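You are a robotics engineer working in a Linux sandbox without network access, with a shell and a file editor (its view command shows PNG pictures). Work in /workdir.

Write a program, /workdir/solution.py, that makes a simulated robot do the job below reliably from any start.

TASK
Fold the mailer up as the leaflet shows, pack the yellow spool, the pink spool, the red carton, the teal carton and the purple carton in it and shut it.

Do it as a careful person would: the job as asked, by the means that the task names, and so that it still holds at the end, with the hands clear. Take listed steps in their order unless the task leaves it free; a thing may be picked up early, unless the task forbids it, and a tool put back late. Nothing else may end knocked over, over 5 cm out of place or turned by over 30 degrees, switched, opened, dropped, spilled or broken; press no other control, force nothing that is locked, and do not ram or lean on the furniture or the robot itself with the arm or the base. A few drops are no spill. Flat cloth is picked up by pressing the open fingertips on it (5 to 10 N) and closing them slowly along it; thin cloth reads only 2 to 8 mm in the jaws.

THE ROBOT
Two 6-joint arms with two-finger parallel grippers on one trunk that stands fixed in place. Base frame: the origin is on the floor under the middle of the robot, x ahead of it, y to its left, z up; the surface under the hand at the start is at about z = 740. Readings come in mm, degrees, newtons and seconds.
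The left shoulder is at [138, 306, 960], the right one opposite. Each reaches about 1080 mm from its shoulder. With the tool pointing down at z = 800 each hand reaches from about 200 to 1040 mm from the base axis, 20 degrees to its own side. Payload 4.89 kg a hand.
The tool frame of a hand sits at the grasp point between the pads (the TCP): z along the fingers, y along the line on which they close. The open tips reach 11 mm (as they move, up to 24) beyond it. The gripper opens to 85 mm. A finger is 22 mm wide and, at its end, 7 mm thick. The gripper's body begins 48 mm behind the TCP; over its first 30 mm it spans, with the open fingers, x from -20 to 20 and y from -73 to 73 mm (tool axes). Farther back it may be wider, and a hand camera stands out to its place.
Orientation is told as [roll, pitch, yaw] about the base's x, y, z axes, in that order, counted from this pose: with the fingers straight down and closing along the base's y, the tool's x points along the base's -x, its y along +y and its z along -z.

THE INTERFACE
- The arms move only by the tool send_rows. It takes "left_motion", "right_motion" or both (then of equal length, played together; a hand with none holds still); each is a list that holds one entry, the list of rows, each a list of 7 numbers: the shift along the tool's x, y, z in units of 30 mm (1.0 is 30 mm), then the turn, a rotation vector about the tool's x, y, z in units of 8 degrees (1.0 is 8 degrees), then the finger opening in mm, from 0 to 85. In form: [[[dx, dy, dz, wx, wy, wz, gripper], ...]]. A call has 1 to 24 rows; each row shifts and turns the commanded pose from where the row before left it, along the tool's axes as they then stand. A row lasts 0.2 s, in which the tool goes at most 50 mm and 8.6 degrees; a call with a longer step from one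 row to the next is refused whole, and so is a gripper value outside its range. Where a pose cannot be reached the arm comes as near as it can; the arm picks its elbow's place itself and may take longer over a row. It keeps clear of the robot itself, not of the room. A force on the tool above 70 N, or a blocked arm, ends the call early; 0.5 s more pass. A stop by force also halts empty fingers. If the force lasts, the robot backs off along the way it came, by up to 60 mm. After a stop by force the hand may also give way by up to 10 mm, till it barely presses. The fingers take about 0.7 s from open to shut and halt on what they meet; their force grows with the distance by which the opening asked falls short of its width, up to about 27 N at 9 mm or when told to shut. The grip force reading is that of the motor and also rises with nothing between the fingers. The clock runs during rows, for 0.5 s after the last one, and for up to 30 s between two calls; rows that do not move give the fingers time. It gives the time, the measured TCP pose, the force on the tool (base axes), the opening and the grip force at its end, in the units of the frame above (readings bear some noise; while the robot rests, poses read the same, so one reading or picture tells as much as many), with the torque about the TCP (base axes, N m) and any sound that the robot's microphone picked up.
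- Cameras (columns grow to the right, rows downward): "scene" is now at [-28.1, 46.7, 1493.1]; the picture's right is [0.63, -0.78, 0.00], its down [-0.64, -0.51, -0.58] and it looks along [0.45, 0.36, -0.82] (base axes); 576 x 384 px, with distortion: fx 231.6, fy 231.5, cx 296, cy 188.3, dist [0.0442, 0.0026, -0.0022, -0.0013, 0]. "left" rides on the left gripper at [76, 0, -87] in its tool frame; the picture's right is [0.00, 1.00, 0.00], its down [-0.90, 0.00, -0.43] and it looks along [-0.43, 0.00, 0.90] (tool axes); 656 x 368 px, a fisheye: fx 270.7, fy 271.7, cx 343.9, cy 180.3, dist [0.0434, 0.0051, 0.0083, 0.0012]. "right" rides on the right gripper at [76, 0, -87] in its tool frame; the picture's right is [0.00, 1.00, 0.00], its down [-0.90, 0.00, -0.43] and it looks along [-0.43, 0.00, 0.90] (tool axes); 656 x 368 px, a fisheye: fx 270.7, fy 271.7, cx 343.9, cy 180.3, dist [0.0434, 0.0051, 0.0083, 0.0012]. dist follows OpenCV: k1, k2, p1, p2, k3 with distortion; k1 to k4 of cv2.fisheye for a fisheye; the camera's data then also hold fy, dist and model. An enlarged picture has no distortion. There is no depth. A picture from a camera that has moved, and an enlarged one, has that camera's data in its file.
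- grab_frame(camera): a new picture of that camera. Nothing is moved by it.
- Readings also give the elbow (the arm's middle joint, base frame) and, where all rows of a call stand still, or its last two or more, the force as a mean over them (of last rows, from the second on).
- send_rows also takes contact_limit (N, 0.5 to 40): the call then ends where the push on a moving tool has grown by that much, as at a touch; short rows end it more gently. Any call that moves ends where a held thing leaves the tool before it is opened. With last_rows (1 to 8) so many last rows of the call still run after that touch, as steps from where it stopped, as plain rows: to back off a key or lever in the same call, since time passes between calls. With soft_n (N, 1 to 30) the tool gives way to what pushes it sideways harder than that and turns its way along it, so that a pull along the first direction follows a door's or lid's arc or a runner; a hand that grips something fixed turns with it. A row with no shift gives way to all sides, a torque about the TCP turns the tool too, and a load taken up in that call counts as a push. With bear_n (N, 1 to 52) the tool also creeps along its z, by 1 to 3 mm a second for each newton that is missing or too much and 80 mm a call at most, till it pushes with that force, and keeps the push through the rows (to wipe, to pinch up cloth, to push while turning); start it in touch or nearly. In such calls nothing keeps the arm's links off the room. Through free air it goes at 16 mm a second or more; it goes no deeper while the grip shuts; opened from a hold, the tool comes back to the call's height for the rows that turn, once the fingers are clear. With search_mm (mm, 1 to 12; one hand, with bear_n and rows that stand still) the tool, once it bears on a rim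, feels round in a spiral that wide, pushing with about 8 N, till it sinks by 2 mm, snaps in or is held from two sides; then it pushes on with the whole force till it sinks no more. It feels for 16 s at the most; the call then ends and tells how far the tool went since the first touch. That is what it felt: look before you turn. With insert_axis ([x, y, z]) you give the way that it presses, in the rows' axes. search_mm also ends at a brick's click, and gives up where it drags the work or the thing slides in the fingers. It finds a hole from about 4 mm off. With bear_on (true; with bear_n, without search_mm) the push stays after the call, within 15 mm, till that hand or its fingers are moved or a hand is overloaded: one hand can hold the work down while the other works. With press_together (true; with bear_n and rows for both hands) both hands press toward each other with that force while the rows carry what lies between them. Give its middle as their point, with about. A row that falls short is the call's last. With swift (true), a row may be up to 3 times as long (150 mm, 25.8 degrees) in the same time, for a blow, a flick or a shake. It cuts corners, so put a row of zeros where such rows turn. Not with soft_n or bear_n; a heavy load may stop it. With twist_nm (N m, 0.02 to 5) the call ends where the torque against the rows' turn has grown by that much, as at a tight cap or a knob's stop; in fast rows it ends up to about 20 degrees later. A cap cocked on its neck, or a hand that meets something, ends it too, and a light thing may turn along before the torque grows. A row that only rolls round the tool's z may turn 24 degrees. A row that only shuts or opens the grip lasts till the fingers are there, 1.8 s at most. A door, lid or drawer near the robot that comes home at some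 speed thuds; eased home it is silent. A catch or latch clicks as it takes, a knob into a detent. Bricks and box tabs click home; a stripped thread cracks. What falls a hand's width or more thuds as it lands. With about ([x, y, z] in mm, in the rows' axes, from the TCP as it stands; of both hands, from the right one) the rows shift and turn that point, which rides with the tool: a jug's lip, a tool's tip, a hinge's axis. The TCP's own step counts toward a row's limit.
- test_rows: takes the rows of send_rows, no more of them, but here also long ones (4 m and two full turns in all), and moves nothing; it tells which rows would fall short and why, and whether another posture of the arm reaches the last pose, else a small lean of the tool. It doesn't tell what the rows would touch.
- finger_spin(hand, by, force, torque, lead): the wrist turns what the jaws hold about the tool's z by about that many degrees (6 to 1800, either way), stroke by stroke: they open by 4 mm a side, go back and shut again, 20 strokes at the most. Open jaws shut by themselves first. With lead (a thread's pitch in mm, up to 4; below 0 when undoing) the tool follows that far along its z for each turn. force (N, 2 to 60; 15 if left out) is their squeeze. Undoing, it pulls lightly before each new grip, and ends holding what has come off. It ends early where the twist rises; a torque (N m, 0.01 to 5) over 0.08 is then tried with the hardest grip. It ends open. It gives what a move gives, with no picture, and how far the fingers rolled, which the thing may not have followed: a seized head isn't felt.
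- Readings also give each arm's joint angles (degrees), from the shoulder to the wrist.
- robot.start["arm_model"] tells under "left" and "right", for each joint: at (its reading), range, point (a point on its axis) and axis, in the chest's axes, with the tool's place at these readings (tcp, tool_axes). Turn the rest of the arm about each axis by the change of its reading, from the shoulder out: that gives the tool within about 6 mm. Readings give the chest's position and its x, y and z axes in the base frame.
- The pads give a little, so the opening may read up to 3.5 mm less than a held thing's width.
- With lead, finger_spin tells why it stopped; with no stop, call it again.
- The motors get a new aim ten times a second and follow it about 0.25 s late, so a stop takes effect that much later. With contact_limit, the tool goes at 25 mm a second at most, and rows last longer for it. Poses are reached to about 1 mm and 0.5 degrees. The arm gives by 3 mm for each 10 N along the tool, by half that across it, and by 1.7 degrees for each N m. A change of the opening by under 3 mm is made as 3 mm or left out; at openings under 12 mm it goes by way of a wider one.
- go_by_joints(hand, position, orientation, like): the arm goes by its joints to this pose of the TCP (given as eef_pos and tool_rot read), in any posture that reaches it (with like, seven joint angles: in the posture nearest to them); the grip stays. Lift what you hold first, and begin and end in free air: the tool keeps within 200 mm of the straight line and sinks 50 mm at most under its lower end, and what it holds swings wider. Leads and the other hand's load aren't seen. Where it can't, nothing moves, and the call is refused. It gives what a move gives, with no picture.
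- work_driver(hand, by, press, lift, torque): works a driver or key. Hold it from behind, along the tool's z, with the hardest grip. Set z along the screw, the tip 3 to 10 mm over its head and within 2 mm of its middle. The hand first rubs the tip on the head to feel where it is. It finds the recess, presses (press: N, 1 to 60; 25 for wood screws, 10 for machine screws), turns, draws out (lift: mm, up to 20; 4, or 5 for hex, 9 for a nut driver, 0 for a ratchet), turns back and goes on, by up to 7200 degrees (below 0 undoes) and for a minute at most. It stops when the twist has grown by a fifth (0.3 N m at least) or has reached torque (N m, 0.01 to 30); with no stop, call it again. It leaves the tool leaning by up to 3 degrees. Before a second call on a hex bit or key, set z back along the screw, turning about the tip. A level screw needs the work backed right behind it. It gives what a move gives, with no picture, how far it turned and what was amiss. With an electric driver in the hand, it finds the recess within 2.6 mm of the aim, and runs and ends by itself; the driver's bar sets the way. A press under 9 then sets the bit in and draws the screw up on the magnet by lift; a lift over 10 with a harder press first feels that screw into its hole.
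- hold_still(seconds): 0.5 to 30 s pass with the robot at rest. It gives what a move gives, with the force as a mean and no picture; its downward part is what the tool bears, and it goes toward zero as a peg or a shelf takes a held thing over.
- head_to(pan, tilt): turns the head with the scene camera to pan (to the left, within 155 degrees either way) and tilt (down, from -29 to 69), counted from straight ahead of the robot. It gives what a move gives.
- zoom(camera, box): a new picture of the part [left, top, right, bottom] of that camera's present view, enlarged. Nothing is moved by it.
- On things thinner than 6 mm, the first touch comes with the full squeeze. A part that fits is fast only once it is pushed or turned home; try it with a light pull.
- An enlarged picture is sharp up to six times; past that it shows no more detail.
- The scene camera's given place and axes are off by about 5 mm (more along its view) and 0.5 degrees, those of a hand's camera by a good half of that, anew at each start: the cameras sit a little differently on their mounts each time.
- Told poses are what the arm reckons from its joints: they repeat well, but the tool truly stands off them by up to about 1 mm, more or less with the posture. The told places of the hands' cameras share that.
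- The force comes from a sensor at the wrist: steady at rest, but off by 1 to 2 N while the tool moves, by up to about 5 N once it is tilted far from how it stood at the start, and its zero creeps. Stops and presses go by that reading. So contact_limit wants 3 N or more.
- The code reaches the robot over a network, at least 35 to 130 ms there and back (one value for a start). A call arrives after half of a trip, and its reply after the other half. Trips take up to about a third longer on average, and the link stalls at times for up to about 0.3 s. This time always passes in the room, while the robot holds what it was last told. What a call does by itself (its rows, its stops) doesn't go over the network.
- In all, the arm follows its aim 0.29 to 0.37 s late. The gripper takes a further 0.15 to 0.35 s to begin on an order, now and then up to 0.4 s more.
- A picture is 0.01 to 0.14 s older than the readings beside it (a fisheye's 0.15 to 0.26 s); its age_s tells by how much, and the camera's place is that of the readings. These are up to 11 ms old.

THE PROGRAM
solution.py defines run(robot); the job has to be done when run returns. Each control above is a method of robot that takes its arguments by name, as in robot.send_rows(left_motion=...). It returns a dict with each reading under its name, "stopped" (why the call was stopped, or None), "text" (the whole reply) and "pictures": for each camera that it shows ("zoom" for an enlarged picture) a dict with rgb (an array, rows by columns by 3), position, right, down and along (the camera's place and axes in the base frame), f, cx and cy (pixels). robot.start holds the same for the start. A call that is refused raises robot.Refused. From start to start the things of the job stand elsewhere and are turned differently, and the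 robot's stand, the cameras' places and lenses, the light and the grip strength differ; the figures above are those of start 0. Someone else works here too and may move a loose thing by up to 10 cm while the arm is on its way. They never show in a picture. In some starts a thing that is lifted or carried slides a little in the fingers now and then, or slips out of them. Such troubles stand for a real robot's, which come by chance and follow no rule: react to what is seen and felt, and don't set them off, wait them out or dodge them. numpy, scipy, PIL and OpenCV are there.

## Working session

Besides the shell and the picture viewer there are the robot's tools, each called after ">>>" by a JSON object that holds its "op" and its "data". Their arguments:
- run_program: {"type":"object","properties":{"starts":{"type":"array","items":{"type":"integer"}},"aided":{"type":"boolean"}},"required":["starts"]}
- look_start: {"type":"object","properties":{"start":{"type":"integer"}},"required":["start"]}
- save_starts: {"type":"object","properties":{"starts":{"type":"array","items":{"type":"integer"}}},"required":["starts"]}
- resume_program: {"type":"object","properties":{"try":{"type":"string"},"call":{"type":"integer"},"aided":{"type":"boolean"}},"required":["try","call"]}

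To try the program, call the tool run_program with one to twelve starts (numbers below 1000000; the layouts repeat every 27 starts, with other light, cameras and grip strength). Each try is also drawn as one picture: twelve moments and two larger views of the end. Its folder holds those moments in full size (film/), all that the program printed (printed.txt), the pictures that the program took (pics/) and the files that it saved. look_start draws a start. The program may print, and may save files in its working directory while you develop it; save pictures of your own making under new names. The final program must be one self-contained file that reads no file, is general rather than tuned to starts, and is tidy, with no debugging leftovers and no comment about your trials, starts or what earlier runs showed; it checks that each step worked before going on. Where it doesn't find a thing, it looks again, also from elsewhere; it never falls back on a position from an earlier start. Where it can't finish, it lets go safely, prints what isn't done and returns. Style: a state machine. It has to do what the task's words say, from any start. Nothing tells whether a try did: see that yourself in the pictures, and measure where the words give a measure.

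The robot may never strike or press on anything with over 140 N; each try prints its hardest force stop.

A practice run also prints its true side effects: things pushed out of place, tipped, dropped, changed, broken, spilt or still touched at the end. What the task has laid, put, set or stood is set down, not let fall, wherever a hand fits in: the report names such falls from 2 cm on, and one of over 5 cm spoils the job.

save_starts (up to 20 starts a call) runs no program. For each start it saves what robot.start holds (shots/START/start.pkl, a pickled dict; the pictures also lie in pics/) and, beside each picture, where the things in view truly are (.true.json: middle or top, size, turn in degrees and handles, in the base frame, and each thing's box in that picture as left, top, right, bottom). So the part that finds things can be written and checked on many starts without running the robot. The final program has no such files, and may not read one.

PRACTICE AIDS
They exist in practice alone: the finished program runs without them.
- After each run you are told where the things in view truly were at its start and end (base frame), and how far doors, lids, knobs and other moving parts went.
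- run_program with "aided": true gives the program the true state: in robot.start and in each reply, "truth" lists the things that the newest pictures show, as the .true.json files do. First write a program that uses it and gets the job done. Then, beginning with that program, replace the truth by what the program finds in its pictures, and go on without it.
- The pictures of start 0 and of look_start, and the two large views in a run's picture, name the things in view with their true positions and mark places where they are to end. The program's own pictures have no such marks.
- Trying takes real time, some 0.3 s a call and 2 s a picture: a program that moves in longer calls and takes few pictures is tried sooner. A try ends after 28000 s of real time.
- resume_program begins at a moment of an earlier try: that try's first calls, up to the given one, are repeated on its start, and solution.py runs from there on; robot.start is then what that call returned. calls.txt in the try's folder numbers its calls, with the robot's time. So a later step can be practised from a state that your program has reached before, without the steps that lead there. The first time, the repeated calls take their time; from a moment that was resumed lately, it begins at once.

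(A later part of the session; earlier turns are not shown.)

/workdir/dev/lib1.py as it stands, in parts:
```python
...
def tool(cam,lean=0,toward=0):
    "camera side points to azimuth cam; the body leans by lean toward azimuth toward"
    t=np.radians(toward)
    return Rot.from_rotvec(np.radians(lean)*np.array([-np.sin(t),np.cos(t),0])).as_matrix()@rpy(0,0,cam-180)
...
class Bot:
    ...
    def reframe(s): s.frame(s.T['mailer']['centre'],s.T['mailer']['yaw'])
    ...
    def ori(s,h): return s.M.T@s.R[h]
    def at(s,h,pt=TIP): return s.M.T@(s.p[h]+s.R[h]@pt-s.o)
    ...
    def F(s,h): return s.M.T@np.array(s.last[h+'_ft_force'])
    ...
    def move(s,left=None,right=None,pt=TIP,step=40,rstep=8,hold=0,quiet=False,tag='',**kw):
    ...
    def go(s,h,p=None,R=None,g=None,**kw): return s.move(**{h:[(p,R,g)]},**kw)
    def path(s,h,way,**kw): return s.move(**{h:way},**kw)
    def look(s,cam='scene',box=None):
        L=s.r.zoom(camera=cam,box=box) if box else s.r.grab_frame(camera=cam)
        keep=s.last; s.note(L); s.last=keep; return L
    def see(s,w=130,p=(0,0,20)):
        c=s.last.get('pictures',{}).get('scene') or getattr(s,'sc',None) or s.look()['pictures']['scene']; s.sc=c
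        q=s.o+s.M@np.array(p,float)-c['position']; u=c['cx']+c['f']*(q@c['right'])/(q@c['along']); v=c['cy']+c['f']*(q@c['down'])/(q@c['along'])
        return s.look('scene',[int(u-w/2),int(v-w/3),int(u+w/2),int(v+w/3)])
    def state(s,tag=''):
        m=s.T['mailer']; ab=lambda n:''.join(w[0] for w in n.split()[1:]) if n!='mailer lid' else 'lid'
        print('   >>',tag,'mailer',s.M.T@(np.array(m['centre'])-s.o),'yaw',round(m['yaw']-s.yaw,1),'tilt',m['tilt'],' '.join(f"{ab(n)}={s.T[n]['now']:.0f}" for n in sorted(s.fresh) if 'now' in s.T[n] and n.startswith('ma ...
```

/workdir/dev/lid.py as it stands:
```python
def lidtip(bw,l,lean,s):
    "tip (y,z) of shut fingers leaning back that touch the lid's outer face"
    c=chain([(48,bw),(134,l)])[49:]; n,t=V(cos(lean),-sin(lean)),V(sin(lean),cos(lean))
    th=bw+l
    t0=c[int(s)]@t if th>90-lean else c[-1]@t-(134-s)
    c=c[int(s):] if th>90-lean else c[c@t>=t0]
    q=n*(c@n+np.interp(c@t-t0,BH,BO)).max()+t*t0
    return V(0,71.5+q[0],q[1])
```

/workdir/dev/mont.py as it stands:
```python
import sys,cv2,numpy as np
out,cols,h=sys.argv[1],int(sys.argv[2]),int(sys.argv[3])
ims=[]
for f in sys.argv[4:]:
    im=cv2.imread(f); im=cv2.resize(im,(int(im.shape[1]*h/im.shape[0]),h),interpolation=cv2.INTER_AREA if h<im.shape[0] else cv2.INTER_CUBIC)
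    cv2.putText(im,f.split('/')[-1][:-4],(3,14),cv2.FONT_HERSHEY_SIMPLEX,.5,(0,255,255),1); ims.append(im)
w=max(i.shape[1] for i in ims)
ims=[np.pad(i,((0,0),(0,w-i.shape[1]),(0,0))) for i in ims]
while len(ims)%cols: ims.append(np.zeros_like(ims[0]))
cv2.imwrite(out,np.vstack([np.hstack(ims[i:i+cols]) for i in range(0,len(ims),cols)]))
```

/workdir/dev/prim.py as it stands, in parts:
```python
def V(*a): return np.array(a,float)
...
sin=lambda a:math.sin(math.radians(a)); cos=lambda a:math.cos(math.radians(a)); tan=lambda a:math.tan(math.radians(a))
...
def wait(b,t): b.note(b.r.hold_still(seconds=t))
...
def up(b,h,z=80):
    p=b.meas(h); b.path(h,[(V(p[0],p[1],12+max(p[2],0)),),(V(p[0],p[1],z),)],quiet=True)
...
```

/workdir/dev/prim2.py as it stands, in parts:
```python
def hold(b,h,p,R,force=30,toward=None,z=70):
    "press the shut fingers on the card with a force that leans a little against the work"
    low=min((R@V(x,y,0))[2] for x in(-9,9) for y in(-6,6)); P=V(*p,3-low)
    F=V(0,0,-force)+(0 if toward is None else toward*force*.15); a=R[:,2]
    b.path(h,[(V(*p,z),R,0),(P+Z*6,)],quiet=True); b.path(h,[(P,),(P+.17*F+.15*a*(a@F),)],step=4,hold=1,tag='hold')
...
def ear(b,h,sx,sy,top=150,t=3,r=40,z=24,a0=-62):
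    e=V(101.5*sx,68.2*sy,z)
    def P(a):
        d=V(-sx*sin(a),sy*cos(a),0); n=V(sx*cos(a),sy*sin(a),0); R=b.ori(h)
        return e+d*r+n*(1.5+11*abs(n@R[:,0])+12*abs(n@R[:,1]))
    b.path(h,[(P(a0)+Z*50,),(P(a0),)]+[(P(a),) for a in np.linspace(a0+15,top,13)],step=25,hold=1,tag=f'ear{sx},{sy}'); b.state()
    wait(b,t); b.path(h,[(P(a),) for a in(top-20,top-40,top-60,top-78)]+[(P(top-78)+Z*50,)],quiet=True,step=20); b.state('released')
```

```bash
cd /workdir; dev/pr; python dev/mont.py dev/m.png 3 330 $(ls runs/033_start14/pics/*.png | tail -6)
```

```text
   >>  mailer [0. 0. 2.] yaw 0.0 tilt 0 bw=-0 lbe=82 llw=93 ls=90 lid=0 lf=94 rbe=83 rlw=92 rs=90
hold 319.5s l cmd[-39.4   1.5   0.3] got[-40.7  -1.1  15. ] F[-3.9 -1.7 41.5] w0.0 
 321.1s r cmd[ 50.  252.5  20. ] got[ 49.6 252.8  20. ] F[-0.1  0.1  0. ] w29.9 
grip 323.2s r cmd[ 50.  252.5  20. ] got[ 49.6 252.3  20.4] F[-0.1 -2.4  0. ] w2.9 
   >>  mailer [-0.1 -1.   2. ] yaw 0.0 tilt 0 bw=-0 fw=90 lbe=82 ls=90 lid=-0 lf=89 rbe=83 rlw=92 wt=95
lid 324.9s r cmd[ 50.  236.5  81.2] got[ 49.2 235.7  80.5] F[-1.  -4.3 -2.6] w2.9 
   >>  mailer [0. 0. 3.] yaw 0.0 tilt 1 bw=12 fw=90 lbe=82 ls=90 lid=8 lf=90 rbe=83 rlw=92 wt=94
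lid 326.4s r cmd[ 50.  210.1 121.1] got[ 49.7 210.4 121.1] F[-1.5 -0.4 -1.1] w2.9 
   >>  mailer [0. 0. 4.] yaw 0.0 tilt 2 bw=22 fw=90 lbe=83 ls=90 lid=13 lf=91 rbe=83 rlw=92 wt=94
lid 327.7s r cmd[ 50.  187.1 143.2] got[ 49.8 187.7 143.3] F[-1.6 -0.9 -0.9] w2.9 
   >>  mailer [0. 0. 5.] yaw 0.0 tilt 3 bw=24 fw=90 lbe=83 ls=90 lid=21 lf=90 rbe=83 rlw=92 wt=94
 332
09:29:12
```

View /workdir/dev/m.png

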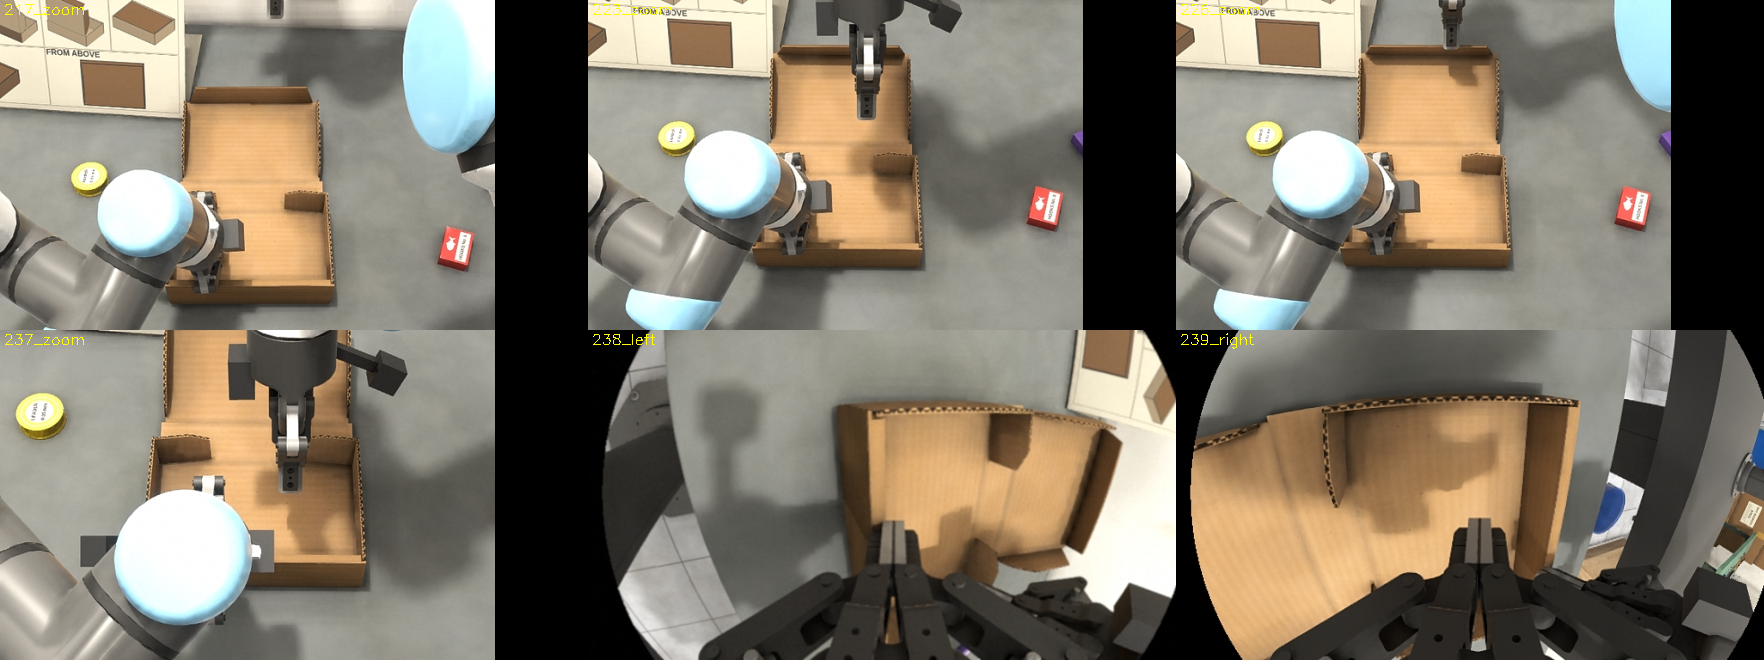

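```bash
cd /workdir
cat > dev/e16.py <<'E'
def run(robot):
    b=Bot(robot,(433,37),-87); b.look(); b.reframe(); b.g['left']=b.g['right']=0; b.state()
    b.move(left=[((-40,100,120),),((-90,90,100),tool(-90),0)],right=[((60,200,120),),((90,90,100),tool(-90,15,0))],quiet=True)
    b.move(left=[((-90,90,100),tool(-90,15,180),0)],right=[((90,90,100),tool(-90,15,0))],quiet=True)
    def P(sx,a,r=40):
        return V(101.5*sx,68.2,24)+V(-sx*sin(a),cos(a),0)*r+V(sx*cos(a),sin(a),0)*(1.5+11*abs(sin(a))+12*abs(cos(a)))
    W=lambda sx:[(P(sx,55)+Z*50,),(P(sx,55),)]+[(P(sx,a),) for a in np.linspace(70,168,9)]
    b.move(left=W(-1),right=W(1),step=25,hold=1,tag='ears'); b.state(); wait(b,3); b.see(150,(0,50,20)); b.state()
    W=lambda sx:[(P(sx,a),) for a in(150,130,110,90,75)]+[(P(sx,75)+Z*60,)]
    b.move(left=W(-1),right=W(1),step=25,hold=1,quiet=True); b.see(150,(0,50,20)); b.state(); b.reframe()
    Rh=tool(180,30,-90)
    b.move(left=[((-40,0,120),),((-35,-64.5,90),Rh,0)],right=[((60,220,120),),((50,252,100),tool(0),30)],quiet=True)
    b.go('left',(-35,-64.5,62),quiet=True); b.go('left',(-35,-63,43),step=5,hold=1,tag='hold')
    b.go('right',(50,252.5,20),hold=1); b.go('right',None,None,0,hold=3,tag='grip'); b.state()
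    def A(a):
        r=a*1.05+1; return (V(50,71.5,1.5)+V(0,cos(a),sin(a))*182.5+V(0,-sin(r),cos(r))*18.5,tool(0,r,-90))
    for aa in((5,10,15,20),(25,30,35),(40,45,50)):
        b.path('right',[A(a) for a in aa],hold=1,tag='lid'); b.state()
    wait(b,2); b.go('right',None,None,30,hold=2,quiet=True); b.state()
    b.path('right',[(b.at('right')-b.ori('right')[:,2]*28,),((35,270,170),tool(0,20,90),0)],hold=1); b.see(200,(0,120,50)); b.state()
    X=V(35,0,0)
    b.go('right',(35,270,40),hold=1,quiet=True)
    for seg in([(22,3,100),(28,6,103),(35,8,104)],[(45,8,104),(55,8,104),(65,8,104)],[(75,8,106),(83,8,108),(90,8,110)],[(90,18,110)]):
        b.path('right',[(X+lidtip(bw,l,20,s),) for bw,l,s in seg],step=15,hold=1,tag=str(seg[-1])); b.state()
    b.see(200,(0,50,50))
    for seg in([(90,25,110),(90,35,108),(90,45,104)],[(90,55,98),(90,62,92)],[(90,70,88)],[(90,75,88)],[(90,79,88)]):
        b.path('right',[(X+lidtip(bw,l,20,s),) for bw,l,s in seg],step=10,hold=1,tag=str(seg[-1])); b.state(); print(b.F('left'))
    b.see(150,(0,0,50)); b.look('left'); b.look('right')
E
dev/mk dev/prim.py dev/prim2.py dev/lid.py dev/e16.py
```

```text
09:29:47
```

>>> {"op": "resume_program", "data": {"try": "032_start14", "call": 158, "aided": true}}

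```text
start 14: the program ran to its end; ended at 367 s after 35 calls; force stops 0; side effects: order box roll is still touched; picture: runs/034_start14/film.png
truly, at the start (base frame, mm): mailer middle [426.0, 31.0, 741.0], turned -87.0 degrees; yellow spool middle [546.0, 274.0, 748.0], turned 2.0 degrees; mailer inside top [428.0, 31.0, 743.0], turned -87.0 degrees; pink spool middle [309.0, 229.0, 748.0], turned -6.0 degrees; red carton middle [454.0, -235.0, 748.0], turned -16.0 degrees; teal carton middle [366.0, -307.0, 748.0], turned 8.0 degrees; purple carton middle [548.0, -317.0, 748.0], turned 27.0 degrees; leaflet middle [776.0, 353.0, 873.0], turned -92.0 degrees; mailer left lid wing middle [609.0, 155.0, 741.0], turned to 0.0 degrees (shut 90.0, open 0.0); mailer left back ear middle [515.0, 161.0, 741.0], turned to 0.0 degrees (shut 90.0, open 0.0); mailer left side middle [420.0, 156.0, 741.0], turned to 0.0 degrees (shut 90.0, open 0.0); mailer lid middle [612.0, 40.0, 741.0], turned to -0.0 degrees (shut 90.0, open 0.0); mailer back wall middle [522.0, 35.0, 741.0], turned to -0.0 degrees (shut 90.0, open 0.0); mailer lid flap middle [698.0, 44.0, 741.0], turned to 0.0 degrees (shut 90.0, open 0.0); red bead pot middle [515.0, 510.0, 753.0], turned -90.0 degrees; mailer left front ear middle [322.0, 151.0, 741.0], turned to -0.0 degrees (shut 90.0, open 0.0)
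truly, at the end (base frame, mm): mailer middle [382.0, 34.0, 741.0], turned -87.0 degrees; yellow spool middle [546.0, 274.0, 748.0], turned 2.0 degrees; mailer inside top [384.0, 34.0, 743.0], turned -87.0 degrees; pink spool middle [309.0, 229.0, 748.0], turned -6.0 degrees; red carton middle [454.0, -235.0, 748.0], turned -16.0 degrees; teal carton middle [366.0, -307.0, 748.0], turned 8.0 degrees; purple carton middle [548.0, -317.0, 748.0], turned 27.0 degrees; mailer wall top middle [314.0, 31.0, 789.0], turned to 93.9 degrees (shut 90.0, open 0.0); mailer front wall middle [311.0, 30.0, 766.0], turned to 90.6 degrees (shut 90.0, open 0.0); mailer inner wall middle [318.0, 31.0, 765.0], turned to 85.2 degrees (shut 90.0, open 0.0); mailer right side middle [387.0, -67.0, 766.0], turned to 89.8 degrees (shut 90.0, open 0.0); mailer right back ear middle [457.0, -37.0, 766.0], turned to 82.8 degrees (shut 90.0, open 0.0); mailer right front ear middle [318.0, -42.0, 766.0], turned to 90.2 degrees (shut 90.0, open 0.0); mailer left side middle [376.0, 136.0, 766.0], turned to 89.8 degrees (shut 90.0, open 0.0); mailer back wall middle [477.0, 39.0, 744.0], turned to 5.3 degrees (shut 90.0, open 0.0); mailer left back ear middle [449.0, 113.0, 766.0], turned to 82.6 degrees (shut 90.0, open 0.0)
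truly, parts that move: mailer left lid wing turns from 90 (shut) to 0 (open) degrees: 0 at the start, 0 to 93.1 on the way, 93 at the end; mailer left back ear turns from 90 (shut) to 0 (open) degrees: 0 at the start, 0 to 88.9 on the way, 82.6 at the end; mailer left side turns from 90 (shut) to 0 (open) degrees: 0 at the start, 0 to 89.9 on the way, 89.8 at the end; mailer lid turns from 90 (shut) to 0 (open) degrees: -0 at the start, -0 to 26.6 on the way, 12.1 at the end; mailer back wall turns from 90 (shut) to 0 (open) degrees: -0 at the start, -0 to 6.7 on the way, 5.3 at the end; mailer lid flap turns from 90 (shut) to 0 (open) degrees: 0 at the start, 0 to 94.8 on the way, 94.3 at the end; mailer left front ear turns from 90 (shut) to 0 (open) degrees: -0 at the start, -0 to -0 on the way, -0 at the end; mailer right lid wing turns from 90 (shut) to 0 (open) degrees: 92.1 at the start, 92.1 to 92.1 on the way, 92.1 at the end
lbe=83 llw=93 ls=90 lid=8 lf=91 rlw=92 wt=94
lid 339.2s r cmd[ 50.  209.7 120.8] got[ 49.8 210.5 121.2] F[-0.5  0.8 -0.6] w3.2 
   >>  mailer [1.1 0.9 4. ] yaw 0.0 tilt 2 fw=90 iw=85 lbe=83 llw=93 ls=90 lid=14 lf=91 rlw=92 wt=94
lid 340.7s r cmd[ 50.  173.9 152.3] got[ 49.6 174.3 152.7] F[ 1.5 -0.8 -0.2] w3.2 
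   >>  mailer [0.1 1.  5. ] yaw 0.0 tilt 3 fw=90 iw=85 lbe=83 ls=90 lid=27 lf=88 rbe=83 rlw=92 wt=94
   >>  mailer [0.1 1.  2. ] yaw 1.0 tilt 0 fw=89 iw=85 lbe=83 ls=90 lid=7 lf=89 rlw=92 rs=90 wt=94
 348.2s r cmd[ 35. 270. 170.] got[ 34.6 271.  170.6] F[ 1.   0.3 -0.7] w0.0 
   >>  mailer [0.1 1.  2. ] yaw 1.0 tilt 0 bw=7 fw=89 iw=85 lbe=83 ls=90 lf=89 rlw=92 rs=90 wt=94
(35, 8, 104) 352.5s r cmd[ 35.  210.9  87. ] got[ 34.4 211.5  87.8] F[ 1.1  0.6 -0.4] w0.0 
   >>  mailer [ 0.8 -3.   1. ] yaw 0.0 tilt 0 fw=91 iw=85 lbe=83 llw=93 ls=90 lid=12 lf=95 rlw=92 wt=94
(65, 8, 104) 355.2s r cmd[ 35.  134.4 140.1] got[ 33.8 135.  140.5] F[ 1.2  0.5 -0.7] w0.0 
   >>  mailer [ 0.8 -3.   1. ] yaw 0.0 tilt 0 fw=91 iw=85 lbe=83 ls=90 lid=12 lf=94 rbe=83 rlw=92 wt=94
(90, 8, 110) 357.4s r cmd[ 35.   63.8 156.4] got[ 34.5  64.3 156.6] F[ 1.4  0.9 -0.7] w0.0 
   >>  mailer [ 0.8 -3.   1. ] yaw 0.0 tilt 0 bw=5 fw=91 iw=85 lbe=83 ls=90 rbe=83 rlw=92 rs=90 wt=94
(90, 18, 110) 358.7s r cmd[ 35.   45.  152.4] got[ 34.3  45.3 152.6] F[ 1.4  0.9 -0.9] w0.0 
   >>  mailer [ 0.8 -3.   1. ] yaw 0.0 tilt 0 bw=5 fw=91 iw=85 lbe=83 ls=90 rbe=83 rlw=92 rs=90 wt=94
(90, 45, 104) 360.9s r cmd[ 35.    5.1 121.9] got[ 34.3   5.4 122.3] F[ 1.2  0.3 -0.7] w0.0 
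   >>  mailer [ 0.8 -3.   1. ] yaw 0.0 tilt 0 bw=5 fw=91 iw=85 lbe=83 ls=90 rbe=83 rlw=92 rs=90 wt=94
[-2.2 -4.9 18.5]
(90, 62, 92) 362.6s r cmd[35.  -2.9 91.8] got[33.9 -2.3 92. ] F[ 1.1  0.8 -0.2] w0.0 
   >>  mailer [ 0.8 -3.   1. ] yaw 0.0 tilt 0 bw=5 fw=91 iw=85 lbe=83 ls=90 rbe=83 rlw=92 rs=90 wt=94
[-2.2 -4.9 18.6]
(90, 70, 88) 364.0s r cmd[35.  -4.6 78.8] got[33.9 -4.  79.1] F[ 1.5  0.8 -0.6] w0.0 
   >>  mailer [ 0.8 -3.   1. ] yaw 0.0 tilt 0 bw=5 fw=91 iw=85 lbe=83 ls=90 rbe=83 rlw=92 rs=90 wt=94
[-2.1 -4.9 18.5]
(90, 75, 88) 365.1s r cmd[35.  -7.  71.5] got[33.9 -6.3 71.7] F[ 1.2  0.7 -0.6] w0.0 
   >>  mailer [ 0.8 -3.   1. ] yaw 0.0 tilt 0 bw=5 fw=91 iw=85 lbe=83 ls=90 rbe=83 rlw=92 rs=90 wt=94
[-2.  -4.6 18.7]
(90, 79, 88) 366.2s r cmd[35.  -8.5 65.5] got[34.  -7.9 65.6] F[ 0.9  1.  -1. ] w0.0 
   >>  mailer [ 0.8 -3.   1. ] yaw 0.0 tilt 0 bw=5 fw=91 iw=85 lbe=83 ls=90 rbe=83 rlw=92 rs=90 wt=94
[-2.  -4.9 18.3]
```

```bash
cd /workdir; dev/pr; python dev/mont.py dev/m.png 3 330 $(ls runs/034_start14/pics/*.png | tail -6)
```

```text
   >>  mailer [0. 0. 2.] yaw 0.0 tilt 0 bw=-0 lbe=82 llw=93 ls=90 lid=0 lf=94 rbe=83 rlw=92 rs=90
ears 319.1s l cmd[-78.   32.3  24. ] got[-77.9  32.3  24.6] F[0.5 0.8 0.4] w0.0 
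ears 319.1s r cmd[78.  32.3 24. ] got[77.8 32.8 24.7] F[-0.  -0.1 -0.2] w0.0 
   >>  mailer [  0.4 -49.1   1. ] yaw 0.0 tilt 0 bw=0 iw=85 lbe=89 llw=93 ls=90 lid=-0 rbe=89 rlw=92 rs=90 wt=94
   >>  mailer [  0.4 -49.1   1. ] yaw 0.0 tilt 0 bw=0 iw=85 lbe=89 llw=93 ls=90 lid=-0 rbe=89 rlw=92 rs=90
   >>  mailer [  0.4 -49.1   2. ] yaw 0.0 tilt 0 bw=-0 lbe=83 llw=93 ls=90 lid=-0 lf=94 rbe=83 rlw=92 rs=90
hold 332.3s l cmd[-35. -63.  43.] got[-34.5 -62.7  51.1] F[-5.1  0.5 19.4] w0.0 
 333.9s r cmd[ 50.  252.5  20. ] got[ 49. 253.  21.] F[0.  0.2 0.2] w29.9 
grip 336.0s r cm
09:31:38
```

View /workdir/dev/m.png

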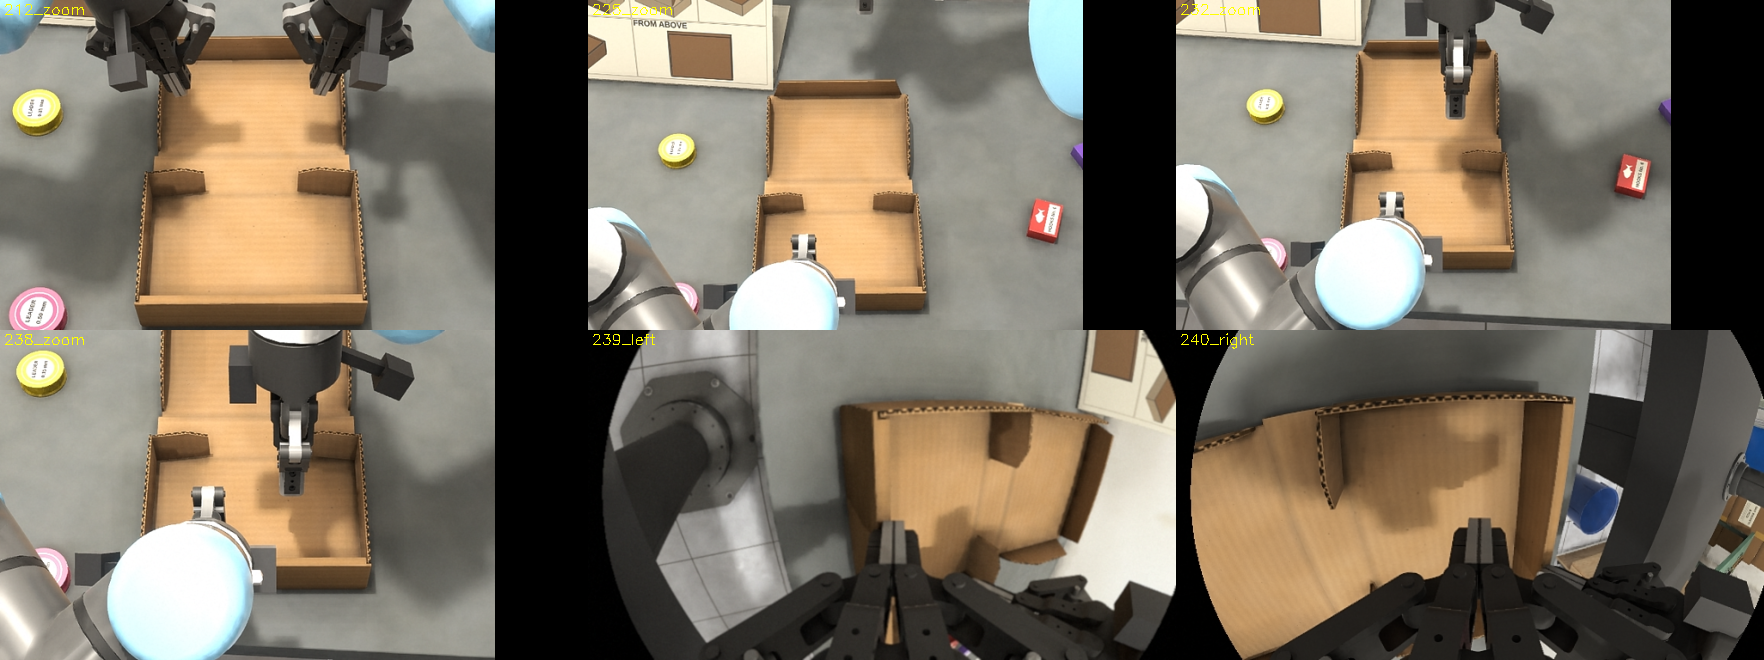

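```bash
cd /workdir; python - <<'E'
s=open('dev/e16.py').read().split('\n')
i=[k for k,l in enumerate(s) if 'Rh=tool(180,30,-90)' in l][0]
head='''def run(robot):
    b=Bot(robot,(433,37),-87); b.look(); b.reframe(); b.g['left']=b.g['right']=0; b.state()
    b.move(left=[((-40,100,120),),((-55,0,100),tool(-90,15,180),0)],right=[((60,200,120),),((90,90,100),tool(-90))],quiet=True)
    hold(b,'left',(-50,0),tool(-90,15,180),15); ear(b,'right',1,1,168,a0=55); up(b,'left')
    b.move(left=[((-90,90,100),tool(-90),0)],right=[((55,0,100),tool(-90,15,0))],quiet=True)
    hold(b,'right',(50,0),tool(-90,15,0),15); ear(b,'left',-1,1,168,a0=55); up(b,'right'); b.see(150,(0,50,20)); b.state(); b.reframe()'''.split('\n')
t='\n'.join(head+s[i:])
t=t.replace("b.go('right',(35,270,40)","b.go('right',(35,270,30)")
open('dev/e16.py','w').write(t)
E
dev/mk dev/prim.py dev/prim2.py dev/lid.py dev/e16.py
```

```text
09:31:54
```

>>> {"op": "resume_program", "data": {"try": "032_start14", "call": 158, "aided": true}}

```text
start 14: the program ran to its end; ended at 386 s after 43 calls; force stops 0; side effects: order box roll is still touched; picture: runs/035_start14/film.png
truly, at the start (base frame, mm): mailer middle [426.0, 31.0, 741.0], turned -87.0 degrees; yellow spool middle [546.0, 274.0, 748.0], turned 2.0 degrees; mailer inside top [428.0, 31.0, 743.0], turned -87.0 degrees; pink spool middle [309.0, 229.0, 748.0], turned -6.0 degrees; red carton middle [454.0, -235.0, 748.0], turned -16.0 degrees; teal carton middle [366.0, -307.0, 748.0], turned 8.0 degrees; purple carton middle [548.0, -317.0, 748.0], turned 27.0 degrees; leaflet middle [776.0, 353.0, 873.0], turned -92.0 degrees; mailer left lid wing middle [609.0, 155.0, 741.0], turned to 0.0 degrees (shut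 90.0, open 0.0); mailer left back ear middle [515.0, 161.0, 741.0], turned to 0.0 degrees (shut 90.0, open 0.0); mailer left side middle [420.0, 156.0, 741.0], turned to 0.0 degrees (shut 90.0, open 0.0); mailer lid middle [612.0, 40.0, 741.0], turned to -0.0 degrees (shut 90.0, open 0.0); mailer back wall middle [522.0, 35.0, 741.0], turned to -0.0 degrees (shut 90.0, open 0.0); mailer lid flap middle [698.0, 44.0, 741.0], turned to 0.0 degrees (shut 90.0, open 0.0); red bead pot middle [515.0, 510.0, 753.0], turned -90.0 degrees; mailer left front ear middle [322.0, 151.0, 741.0], turned to -0.0 degrees (shut 90.0, open 0.0)
truly, at the end (base frame, mm): mailer middle [431.0, 37.0, 741.0], turned -88.0 degrees; yellow spool middle [546.0, 274.0, 748.0], turned 2.0 degrees; mailer inside top [433.0, 37.0, 743.0], turned -88.0 degrees; pink spool middle [309.0, 229.0, 748.0], turned -6.0 degrees; red carton middle [454.0, -235.0, 748.0], turned -16.0 degrees; teal carton middle [366.0, -307.0, 748.0], turned 8.0 degrees; purple carton middle [548.0, -317.0, 748.0], turned 27.0 degrees; mailer wall top middle [363.0, 34.0, 789.0], turned to 93.9 degrees (shut 90.0, open 0.0); mailer front wall middle [360.0, 34.0, 766.0], turned to 90.6 degrees (shut 90.0, open 0.0); mailer inner wall middle [367.0, 34.0, 765.0], turned to 85.3 degrees (shut 90.0, open 0.0); mailer right side middle [435.0, -64.0, 766.0], turned to 89.9 degrees (shut 90.0, open 0.0); mailer right back ear middle [499.0, -35.0, 766.0], turned to 96.6 degrees (shut 90.0, open 0.0); mailer right front ear middle [366.0, -38.0, 766.0], turned to 90.4 degrees (shut 90.0, open 0.0); mailer left side middle [427.0, 138.0, 766.0], turned to 89.9 degrees (shut 90.0, open 0.0); mailer back wall middle [526.0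, 41.0, 748.0], turned to 14.5 degrees (shut 90.0, open 0.0); mailer left back ear middle [493.0, 114.0, 765.0], turned to 97.1 degrees (shut 90.0, open 0.0)
truly, parts that move: mailer left lid wing turns from 90 (shut) to 0 (open) degrees: 0 at the start, 0 to 93.1 on the way, 93.1 at the end; mailer left back ear turns from 90 (shut) to 0 (open) degrees: 0 at the start, 0 to 167.3 on the way, 97.1 at the end; mailer left side turns from 90 (shut) to 0 (open) degrees: 0 at the start, 0 to 89.9 on the way, 89.9 at the end; mailer lid turns from 90 (shut) to 0 (open) degrees: -0 at the start, -2.2 to 13.4 on the way, 0.2 at the end; mailer back wall turns from 90 (shut) to 0 (open) degrees: -0 at the start, -0 to 14.5 on the way, 14.5 at the end; mailer lid flap turns from 90 (shut) to 0 (open) degrees: 0 at the start, 0 to 94.5 on the way, 94.3 at the end; mailer left front ear turns from 90 (shut) to 0 (open) degrees: -0 at the start, -0 to -0 on the way, -0 at the end; mailer right lid wing turns from 90 (shut) to 0 (open) degrees: 92.1 at the start, 92.1 to 92.1 on the way, 92.1 at the end
=93 ls=90 lid=8 lf=92 rlw=92 wt=94
lid 358.8s r cmd[ 50.  209.7 120.8] got[ 49.9 210.8 121.1] F[-1.6  0.1  0.1] w2.9 
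   >>  mailer [0.1 1.  4. ] yaw 0.0 tilt 2 fw=90 iw=85 lbe=97 llw=93 ls=90 lid=13 lf=91 rlw=92 wt=94
lid 360.3s r cmd[ 50.  173.9 152.3] got[ 49.8 175.2 152.8] F[-1.4 -0.8  0.2] w2.9 
   >>  mailer [0.1 1.  4. ] yaw 0.0 tilt 2 fw=90 iw=85 lbe=97 llw=93 ls=90 lid=13 lf=92 rlw=92 wt=94
   >>  mailer [1.1 0.9 2. ] yaw 0.0 tilt 0 fw=89 iw=85 lbe=97 ls=90 lid=-2 lf=92 rlw=92 rs=90 wt=94
 367.8s r cmd[ 35. 270. 170.] got[ 34.9 270.3 170.9] F[ 1.   0.4 -0.3] w0.0 
   >>  mailer [1.1 0.9 1. ] yaw 0.0 tilt 0 bw=11 fw=89 iw=85 lbe=97 ls=90 lf=92 rbe=97 rs=90 wt=94
(35, 8, 104) 372.0s r cmd[ 35.  210.9  87. ] got[ 35.1 211.6  87.1] F[ 1.  1. -1.] w0.0 
   >>  mailer [ 0.8 -3.   1. ] yaw -1.0 tilt 0 fw=91 iw=85 lbe=97 llw=93 ls=90 lid=0 lf=94 rlw=92 wt=94
(65, 8, 104) 374.7s r cmd[ 35.  134.4 140.1] got[ 34.6 134.8 141.1] F[ 1.2  1.1 -0.8] w0.0 
   >>  mailer [ 0.8 -3.   1. ] yaw -1.0 tilt 0 fw=91 iw=85 lbe=97 ls=90 lid=0 lf=94 rlw=92 rs=90 wt=94
(90, 8, 110) 376.8s r cmd[ 35.   63.8 156.4] got[ 34.4  64.4 156.2] F[ 0.8  0.9 -0.8] w0.0 
   >>  mailer [ 0.8 -3.   1. ] yaw -1.0 tilt 0 bw=14 fw=91 iw=85 lbe=97 ls=90 rbe=97 rlw=92 rs=90 wt=94
(90, 18, 110) 378.1s r cmd[ 35.   45.  152.4] got[ 34.5  45.8 152.4] F[ 1.1  0.9 -0.8] w0.0 
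   >>  mailer [ 0.8 -3.   1. ] yaw -1.0 tilt 0 bw=14 fw=91 iw=85 lbe=97 ls=90 rbe=97 rlw=92 rs=90 wt=94
(90, 45, 104) 380.4s r cmd[ 35.    5.1 121.9] got[ 34.5   6.1 121.9] F[ 0.7  0.8 -0.5] w0.0 
   >>  mailer [ 0.8 -3.   1. ] yaw -1.0 tilt 0 bw=14 fw=91 iw=85 lbe=97 ls=90 rbe=97 rlw=92 rs=90 wt=94
[-2.8 -4.9 19.4]
(90, 62, 92) 382.1s r cmd[35.  -2.9 91.8] got[34.5 -2.2 91.9] F[ 1.2  0.7 -0.9] w0.0 
   >>  mailer [ 0.8 -3.   1. ] yaw -1.0 tilt 0 bw=14 fw=91 iw=85 lbe=97 ls=90 rbe=97 rlw=92 rs=90 wt=94
[-2.7 -4.8 19.8]
(90, 70, 88) 383.4s r cmd[35.  -4.6 78.8] got[34.3 -4.  79.2] F[ 1.1  0.5 -0.3] w0.0 
   >>  mailer [ 0.8 -3.   1. ] yaw -1.0 tilt 0 bw=14 fw=91 iw=85 lbe=97 ls=90 rbe=97 rlw=92 rs=90 wt=94
[-3.  -4.9 19.7]
(90, 75, 88) 384.5s r cmd[35.  -7.  71.5] got[34.4 -6.4 72.2] F[ 0.8  0.6 -0.6] w0.0 
   >>  mailer [ 0.8 -3.   1. ] yaw -1.0 tilt 0 bw=14 fw=91 iw=85 lbe=97 ls=90 lid=0 rbe=97 rs=90 wt=94
[-2.5 -4.7 19.4]
(90, 79, 88) 385.7s r cmd[35.  -8.5 65.5] got[34.4 -7.6 65.6] F[ 1.1  0.6 -0.7] w0.0 
   >>  mailer [ 0.8 -3.   1. ] yaw -1.0 tilt 0 bw=14 fw=91 iw=85 lbe=97 ls=90 lid=0 rbe=97 rs=90 wt=94
[-2.7 -4.5 19.9]
```

```bash
cd /workdir; dev/pr; python dev/mont.py dev/m.png 3 300 $(ls runs/035_start14/pics/*.png | tail -6)
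```

```text
   >>  mailer [0. 0. 2.] yaw 0.0 tilt 0 bw=-0 lbe=82 llw=93 ls=90 lid=0 lf=94 rbe=83 rlw=92 rs=90
hold 317.5s l cmd[-49.4   0.   -0.1] got[-50.2   0.4   4.4] F[-0.2 -2.4 11.3] w0.0 
ear1,1 321.8s r cmd[78.  32.3 24. ] got[77.5 33.1 24.2] F[-0.5  0.5 -0.5] w0.0 
   >>  mailer [0. 0. 1.] yaw 0.0 tilt 0 bw=0 fw=89 iw=85 lbe=82 ls=90 rbe=166 rlw=92 rs=90 wt=94
   >> released mailer [0. 0. 2.] yaw 0.0 tilt 0 bw=0 fw=89 iw=85 lbe=82 ls=90 rbe=97 rlw=92 rs=90 wt=94
hold 333.2s r cmd[49.4 -0.  -0.1] got[48.7  1.   3.9] F[-0.8 -0.4  9.2] w0.0 
ear-1,1 337.6s l cmd[-78.   32.3  24. ] got[-78.2  32.9  24.9] F[0.4 0.8 0.9] w0.0 
   >>  mailer [0. 0. 1.] yaw 0.0 tilt 0 bw=0 fw=89 iw=85 lbe=167 llw=93 ls=90 rbe=97 rs=90 wt=94
   >> released mailer [0. 0. 1.] yaw 0.0 tilt 0 bw=0 fw=89 iw=85 lbe=97 llw=93 ls=90 rbe=97 rs=90 wt=94
   >>  mailer [0. 0. 2.] yaw 0.0 tilt 0 bw=0 fw=89 iw=85 lbe=97 llw=93 ls=90 rbe=97 rs=90 wt=94
hold 351.9s l cmd[-35. -63.  43.] got[-34.1 -62.7  51.1] F[-3.8 -0.4 19.5] w0.0 
 353.5s r cmd[ 50.  252.5  20. ] got[ 49.2 253.1  20.4] F[0.1 0.2 0. ] w29.9 
grip 355.6s r cmd[ 50.  252.5
09:34:04
```

View /workdir/dev/m.png

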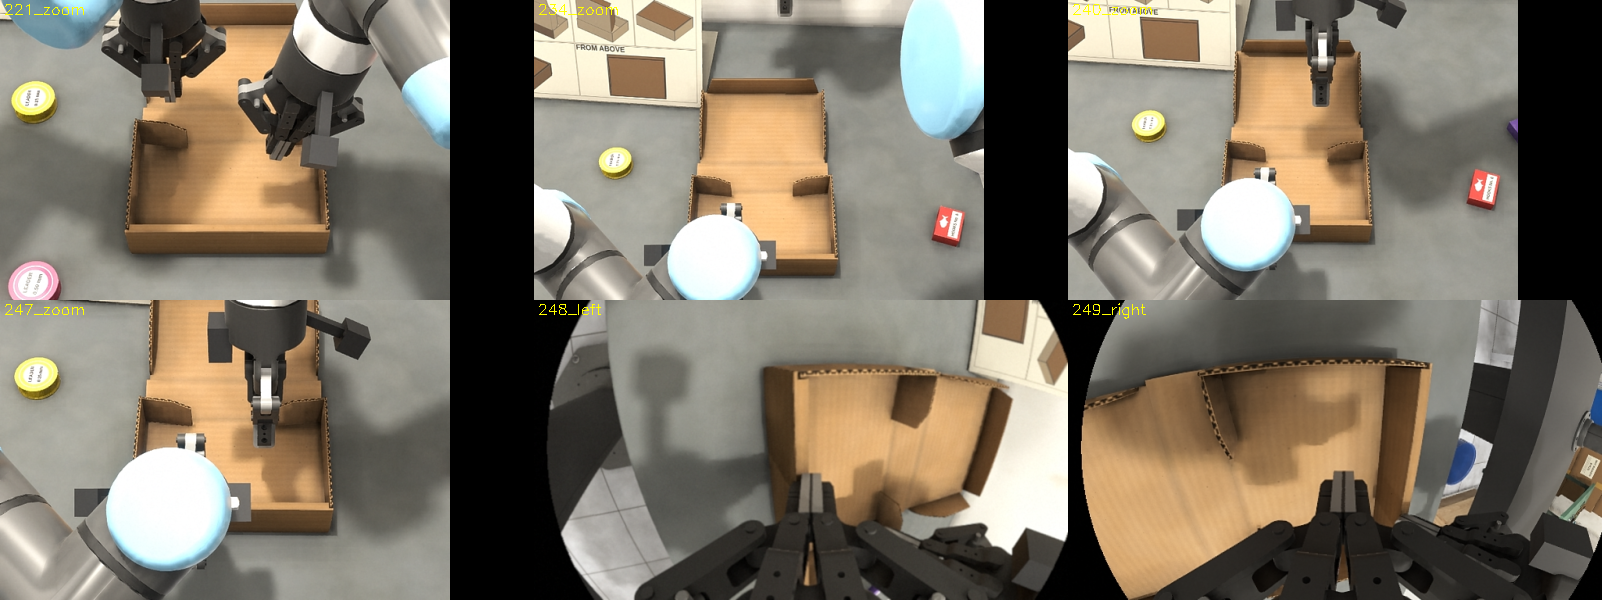

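```bash
cd /workdir
tail -24 runs/035_start14/calls.txt | tr '\n' ';'
cat > dev/e17.py <<'E'
def run(robot):
    b=Bot(robot,(434,37),-87); b.look(); b.reframe(); b.g['left']=b.g['right']=0; b.state()
    b.p['left']=b.p['left']+b.M@V(0,0,-7.5)
    b.p['left']=b.p['left']-b.M@V(0,0,-7.5)
    X=V(35,0,0)
    b.path('right',[((35,275,60),tool(0,35,90)),((35,262,8),)],hold=1,quiet=True)
    for seg in([(9,0,104,35),(15,0,104,35),(25,0,104,35),(35,3,104,32)],[(45,5,104,28),(55,8,104,24),(65,8,104,20)],[(75,8,106,20),(83,8,108,20),(90,8,110,20)],[(90,18,110,20)]):
        b.path('right',[(X+lidtip(bw,l,ln,s),tool(0,ln,90)) for bw,l,s,ln in seg],step=15,hold=1,tag=str(seg[-1])); b.state()
    b.see(200,(0,50,50)); b.state()
    for seg in([(90,25,110),(90,35,108),(90,45,104)],[(90,55,98),(90,62,92)],[(90,70,88)],[(90,75,88)],[(90,79,88)]):
        b.path('right',[(X+lidtip(bw,l,20,s),) for bw,l,s in seg],step=10,hold=1,tag=str(seg[-1])); b.state(); print(b.F('left'))
    b.see(150,(0,0,50)); b.look('left'); b.look('right')
E
sed -i "/b.p\['left'\]=/d" dev/e17.py; dev/mk dev/prim.py dev/prim2.py dev/lid.py dev/e17.py
```

```text
178 351.9 s send_rows;179 353.5 s send_rows;180 355.6 s send_rows;181 357.3 s send_rows;182 358.8 s send_rows;183 360.3 s send_rows;184 363.0 s hold_still;185 364.7 s send_rows;186 367.8 s send_rows;187 367.9 s zoom;188 369.7 s send_rows;189 372.0 s send_rows;190 374.7 s send_rows;191 376.8 s send_rows;192 378.1 s send_rows;193 378.3 s zoom;194 380.4 s send_rows;195 382.1 s send_rows;196 383.4 s send_rows;197 384.5 s send_rows;198 385.7 s send_rows;199 385.8 s zoom;200 385.9 s grab_frame;201 386.1 s grab_frame;09:34:52
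```

>>> {"op": "resume_program", "data": {"try": "035_start14", "call": 187, "aided": true}}

```text
start 14: the program ran to its end; ended at 387 s after 16 calls; force stops 0; side effects: order box roll is still touched; picture: runs/036_start14/film.png
truly, at the start (base frame, mm): mailer middle [426.0, 31.0, 741.0], turned -87.0 degrees; yellow spool middle [546.0, 274.0, 748.0], turned 2.0 degrees; mailer inside top [428.0, 31.0, 743.0], turned -87.0 degrees; pink spool middle [309.0, 229.0, 748.0], turned -6.0 degrees; red carton middle [454.0, -235.0, 748.0], turned -16.0 degrees; teal carton middle [366.0, -307.0, 748.0], turned 8.0 degrees; purple carton middle [548.0, -317.0, 748.0], turned 27.0 degrees; leaflet middle [776.0, 353.0, 873.0], turned -92.0 degrees; mailer left lid wing middle [609.0, 155.0, 741.0], turned to 0.0 degrees (shut 90.0, open 0.0); mailer left back ear middle [515.0, 161.0, 741.0], turned to 0.0 degrees (shut 90.0, open 0.0); mailer left side middle [420.0, 156.0, 741.0], turned to 0.0 degrees (shut 90.0, open 0.0); mailer lid middle [612.0, 40.0, 741.0], turned to -0.0 degrees (shut 90.0, open 0.0); mailer back wall middle [522.0, 35.0, 741.0], turned to -0.0 degrees (shut 90.0, open 0.0); mailer lid flap middle [698.0, 44.0, 741.0], turned to 0.0 degrees (shut 90.0, open 0.0); red bead pot middle [515.0, 510.0, 753.0], turned -90.0 degrees; mailer left front ear middle [322.0, 151.0, 741.0], turned to -0.0 degrees (shut 90.0, open 0.0)
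truly, at the end (base frame, mm): mailer middle [432.0, 37.0, 741.0], turned -88.0 degrees; yellow spool middle [546.0, 274.0, 748.0], turned 2.0 degrees; mailer inside top [434.0, 37.0, 743.0], turned -88.0 degrees; pink spool middle [309.0, 229.0, 748.0], turned -6.0 degrees; red carton middle [454.0, -235.0, 748.0], turned -16.0 degrees; teal carton middle [366.0, -307.0, 748.0], turned 8.0 degrees; purple carton middle [548.0, -317.0, 748.0], turned 27.0 degrees; mailer wall top middle [365.0, 34.0, 789.0], turned to 94.0 degrees (shut 90.0, open 0.0); mailer front wall middle [361.0, 34.0, 766.0], turned to 90.5 degrees (shut 90.0, open 0.0); mailer inner wall middle [368.0, 34.0, 765.0], turned to 85.2 degrees (shut 90.0, open 0.0); mailer right side middle [436.0, -64.0, 766.0], turned to 89.9 degrees (shut 90.0, open 0.0); mailer right back ear middle [500.0, -35.0, 766.0], turned to 96.6 degrees (shut 90.0, open 0.0); mailer right front ear middle [367.0, -38.0, 766.0], turned to 90.0 degrees (shut 90.0, open 0.0); mailer left side middle [428.0, 138.0, 766.0], turned to 89.9 degrees (shut 90.0, open 0.0); mailer back wall middle [527.0, 41.0, 747.0], turned to 13.3 degrees (shut 90.0, open 0.0); mailer left back ear middle [494.0, 114.0, 765.0], turned to 97.1 degrees (shut 90.0, open 0.0)
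truly, parts that move: mailer left lid wing turns from 90 (shut) to 0 (open) degrees: 0 at the start, 0 to 93.1 on the way, 93.1 at the end; mailer left back ear turns from 90 (shut) to 0 (open) degrees: 0 at the start, 0 to 167.3 on the way, 97.1 at the end; mailer left side turns from 90 (shut) to 0 (open) degrees: 0 at the start, 0 to 89.9 on the way, 89.9 at the end; mailer lid turns from 90 (shut) to 0 (open) degrees: -0 at the start, -2.2 to 13.4 on the way, 0.1 at the end; mailer back wall turns from 90 (shut) to 0 (open) degrees: -0 at the start, -0 to 13.4 on the way, 13.3 at the end; mailer lid flap turns from 90 (shut) to 0 (open) degrees: 0 at the start, 0 to 94.7 on the way, 94.3 at the end; mailer left front ear turns from 90 (shut) to 0 (open) degrees: -0 at the start, -0 to -0 on the way, -0 at the end; mailer right lid wing turns from 90 (shut) to 0 (open) degrees: 92.1 at the start, 92.1 to 92.1 on the way, 92.1 at the end
   >>  mailer [0. 0. 2.] yaw 0.0 tilt 0 bw=11 fw=89 iw=85 lbe=97 ls=90 lf=92 rbe=97 rlw=92 rs=90 wt=94
SHORT ['right hand out of reach, approached as far as the arm can: row 3 (row 3: joint 3 at its end (1 is at the shoulder); short by 33.0 mm and 5.0 degrees)']
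(35, 3, 104, 32) 373.4s r cmd[ 35.  211.6  78.5] got[ 34.5 212.   79.4] F[ 1.6  0.7 -1.2] w0.0 
   >>  mailer [-0.2 -3.   1. ] yaw -1.0 tilt 0 fw=90 iw=85 lbe=97 llw=93 ls=90 lid=0 lf=95 rlw=92 rs=90 wt=94
(65, 8, 104, 20) 375.9s r cmd[ 35.  134.4 140.1] got[ 34.7 134.7 141. ] F[ 1.   0.7 -0.9] w0.0 
   >>  mailer [-0.2 -3.   1. ] yaw -1.0 tilt 0 fw=90 iw=85 lbe=97 ls=90 lid=0 lf=94 rbe=97 rlw=92 rs=90 wt=94
(90, 8, 110, 20) 378.0s r cmd[ 35.   63.8 156.4] got[ 34.5  64.1 156.8] F[ 1.4  0.9 -0.7] w0.0 
   >>  mailer [-0.2 -3.   1. ] yaw -1.0 tilt 0 bw=13 fw=90 iw=85 lbe=97 ls=90 lid=0 rbe=97 rlw=92 rs=90 wt=94
(90, 18, 110, 20) 379.3s r cmd[ 35.   45.  152.4] got[ 34.9  45.4 153.3] F[ 1.3  1.  -0.8] w0.0 
   >>  mailer [-0.2 -3.   1. ] yaw -1.0 tilt 0 bw=13 fw=90 iw=85 lbe=97 ls=90 lid=0 rbe=97 rlw=92 rs=90 wt=94
   >>  mailer [-0.2 -3.   1. ] yaw -1.0 tilt 0 bw=13 fw=90 iw=85 lbe=97 ls=90 lid=0 rbe=97 rlw=92 rs=90 wt=94
(90, 45, 104) 381.7s r cmd[ 35.    5.1 121.9] got[ 34.7   5.3 122.7] F[ 1.3  0.9 -0.8] w0.0 
   >>  mailer [-0.2 -3.   1. ] yaw -1.0 tilt 0 bw=13 fw=90 iw=85 lbe=97 ls=90 lid=0 rbe=97 rlw=92 rs=90 wt=94
[-2.5 -2.4 19.1]
(90, 62, 92) 383.4s r cmd[35.  -2.9 91.8] got[34.1 -2.8 93.3] F[ 1.2  0.3 -0.4] w0.0 
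   >>  mailer [-0.2 -3.   1. ] yaw -1.0 tilt 0 bw=13 fw=90 iw=85 lbe=97 ls=90 lid=0 rbe=97 rlw=92 rs=90 wt=94
[-2.5 -2.3 19. ]
(90, 70, 88) 384.8s r cmd[35.  -4.6 78.8] got[34.2 -4.3 79.4] F[ 1.   0.8 -0.6] w0.0 
   >>  mailer [-0.2 -3.   1. ] yaw -1.0 tilt 0 bw=13 fw=90 iw=85 lbe=97 ls=90 lid=0 rbe=97 rlw=92 rs=90 wt=94
[-2.4 -2.5 18.6]
(90, 75, 88) 385.9s r cmd[35.  -7.  71.5] got[34.3 -7.2 72.6] F[ 0.6  0.6 -0.6] w0.0 
   >>  mailer [-0.2 -3.   1. ] yaw -1.0 tilt 0 bw=13 fw=90 iw=85 lbe=97 ls=90 lid=0 rbe=97 rlw=92 rs=90 wt=94
[-2.6 -2.5 18.6]
(90, 79, 88) 387.0s r cmd[35.  -8.5 65.5] got[34.3 -8.5 66.7] F[ 1.   0.6 -0.4] w0.0 
   >>  mailer [-0.2 -3.   1. ] yaw -1.0 tilt 0 bw=13 fw=90 iw=85 lbe=97 ls=90 lid=0 rbe=97 rlw=92 rs=90 wt=94
[-2.3 -2.4 19.1]
```

```bash
cd /workdir; dev/pr; python dev/mont.py dev/m.png 2 330 $(ls runs/036_start14/pics/*.png | tail -4)
```

```text
09:37:16
```

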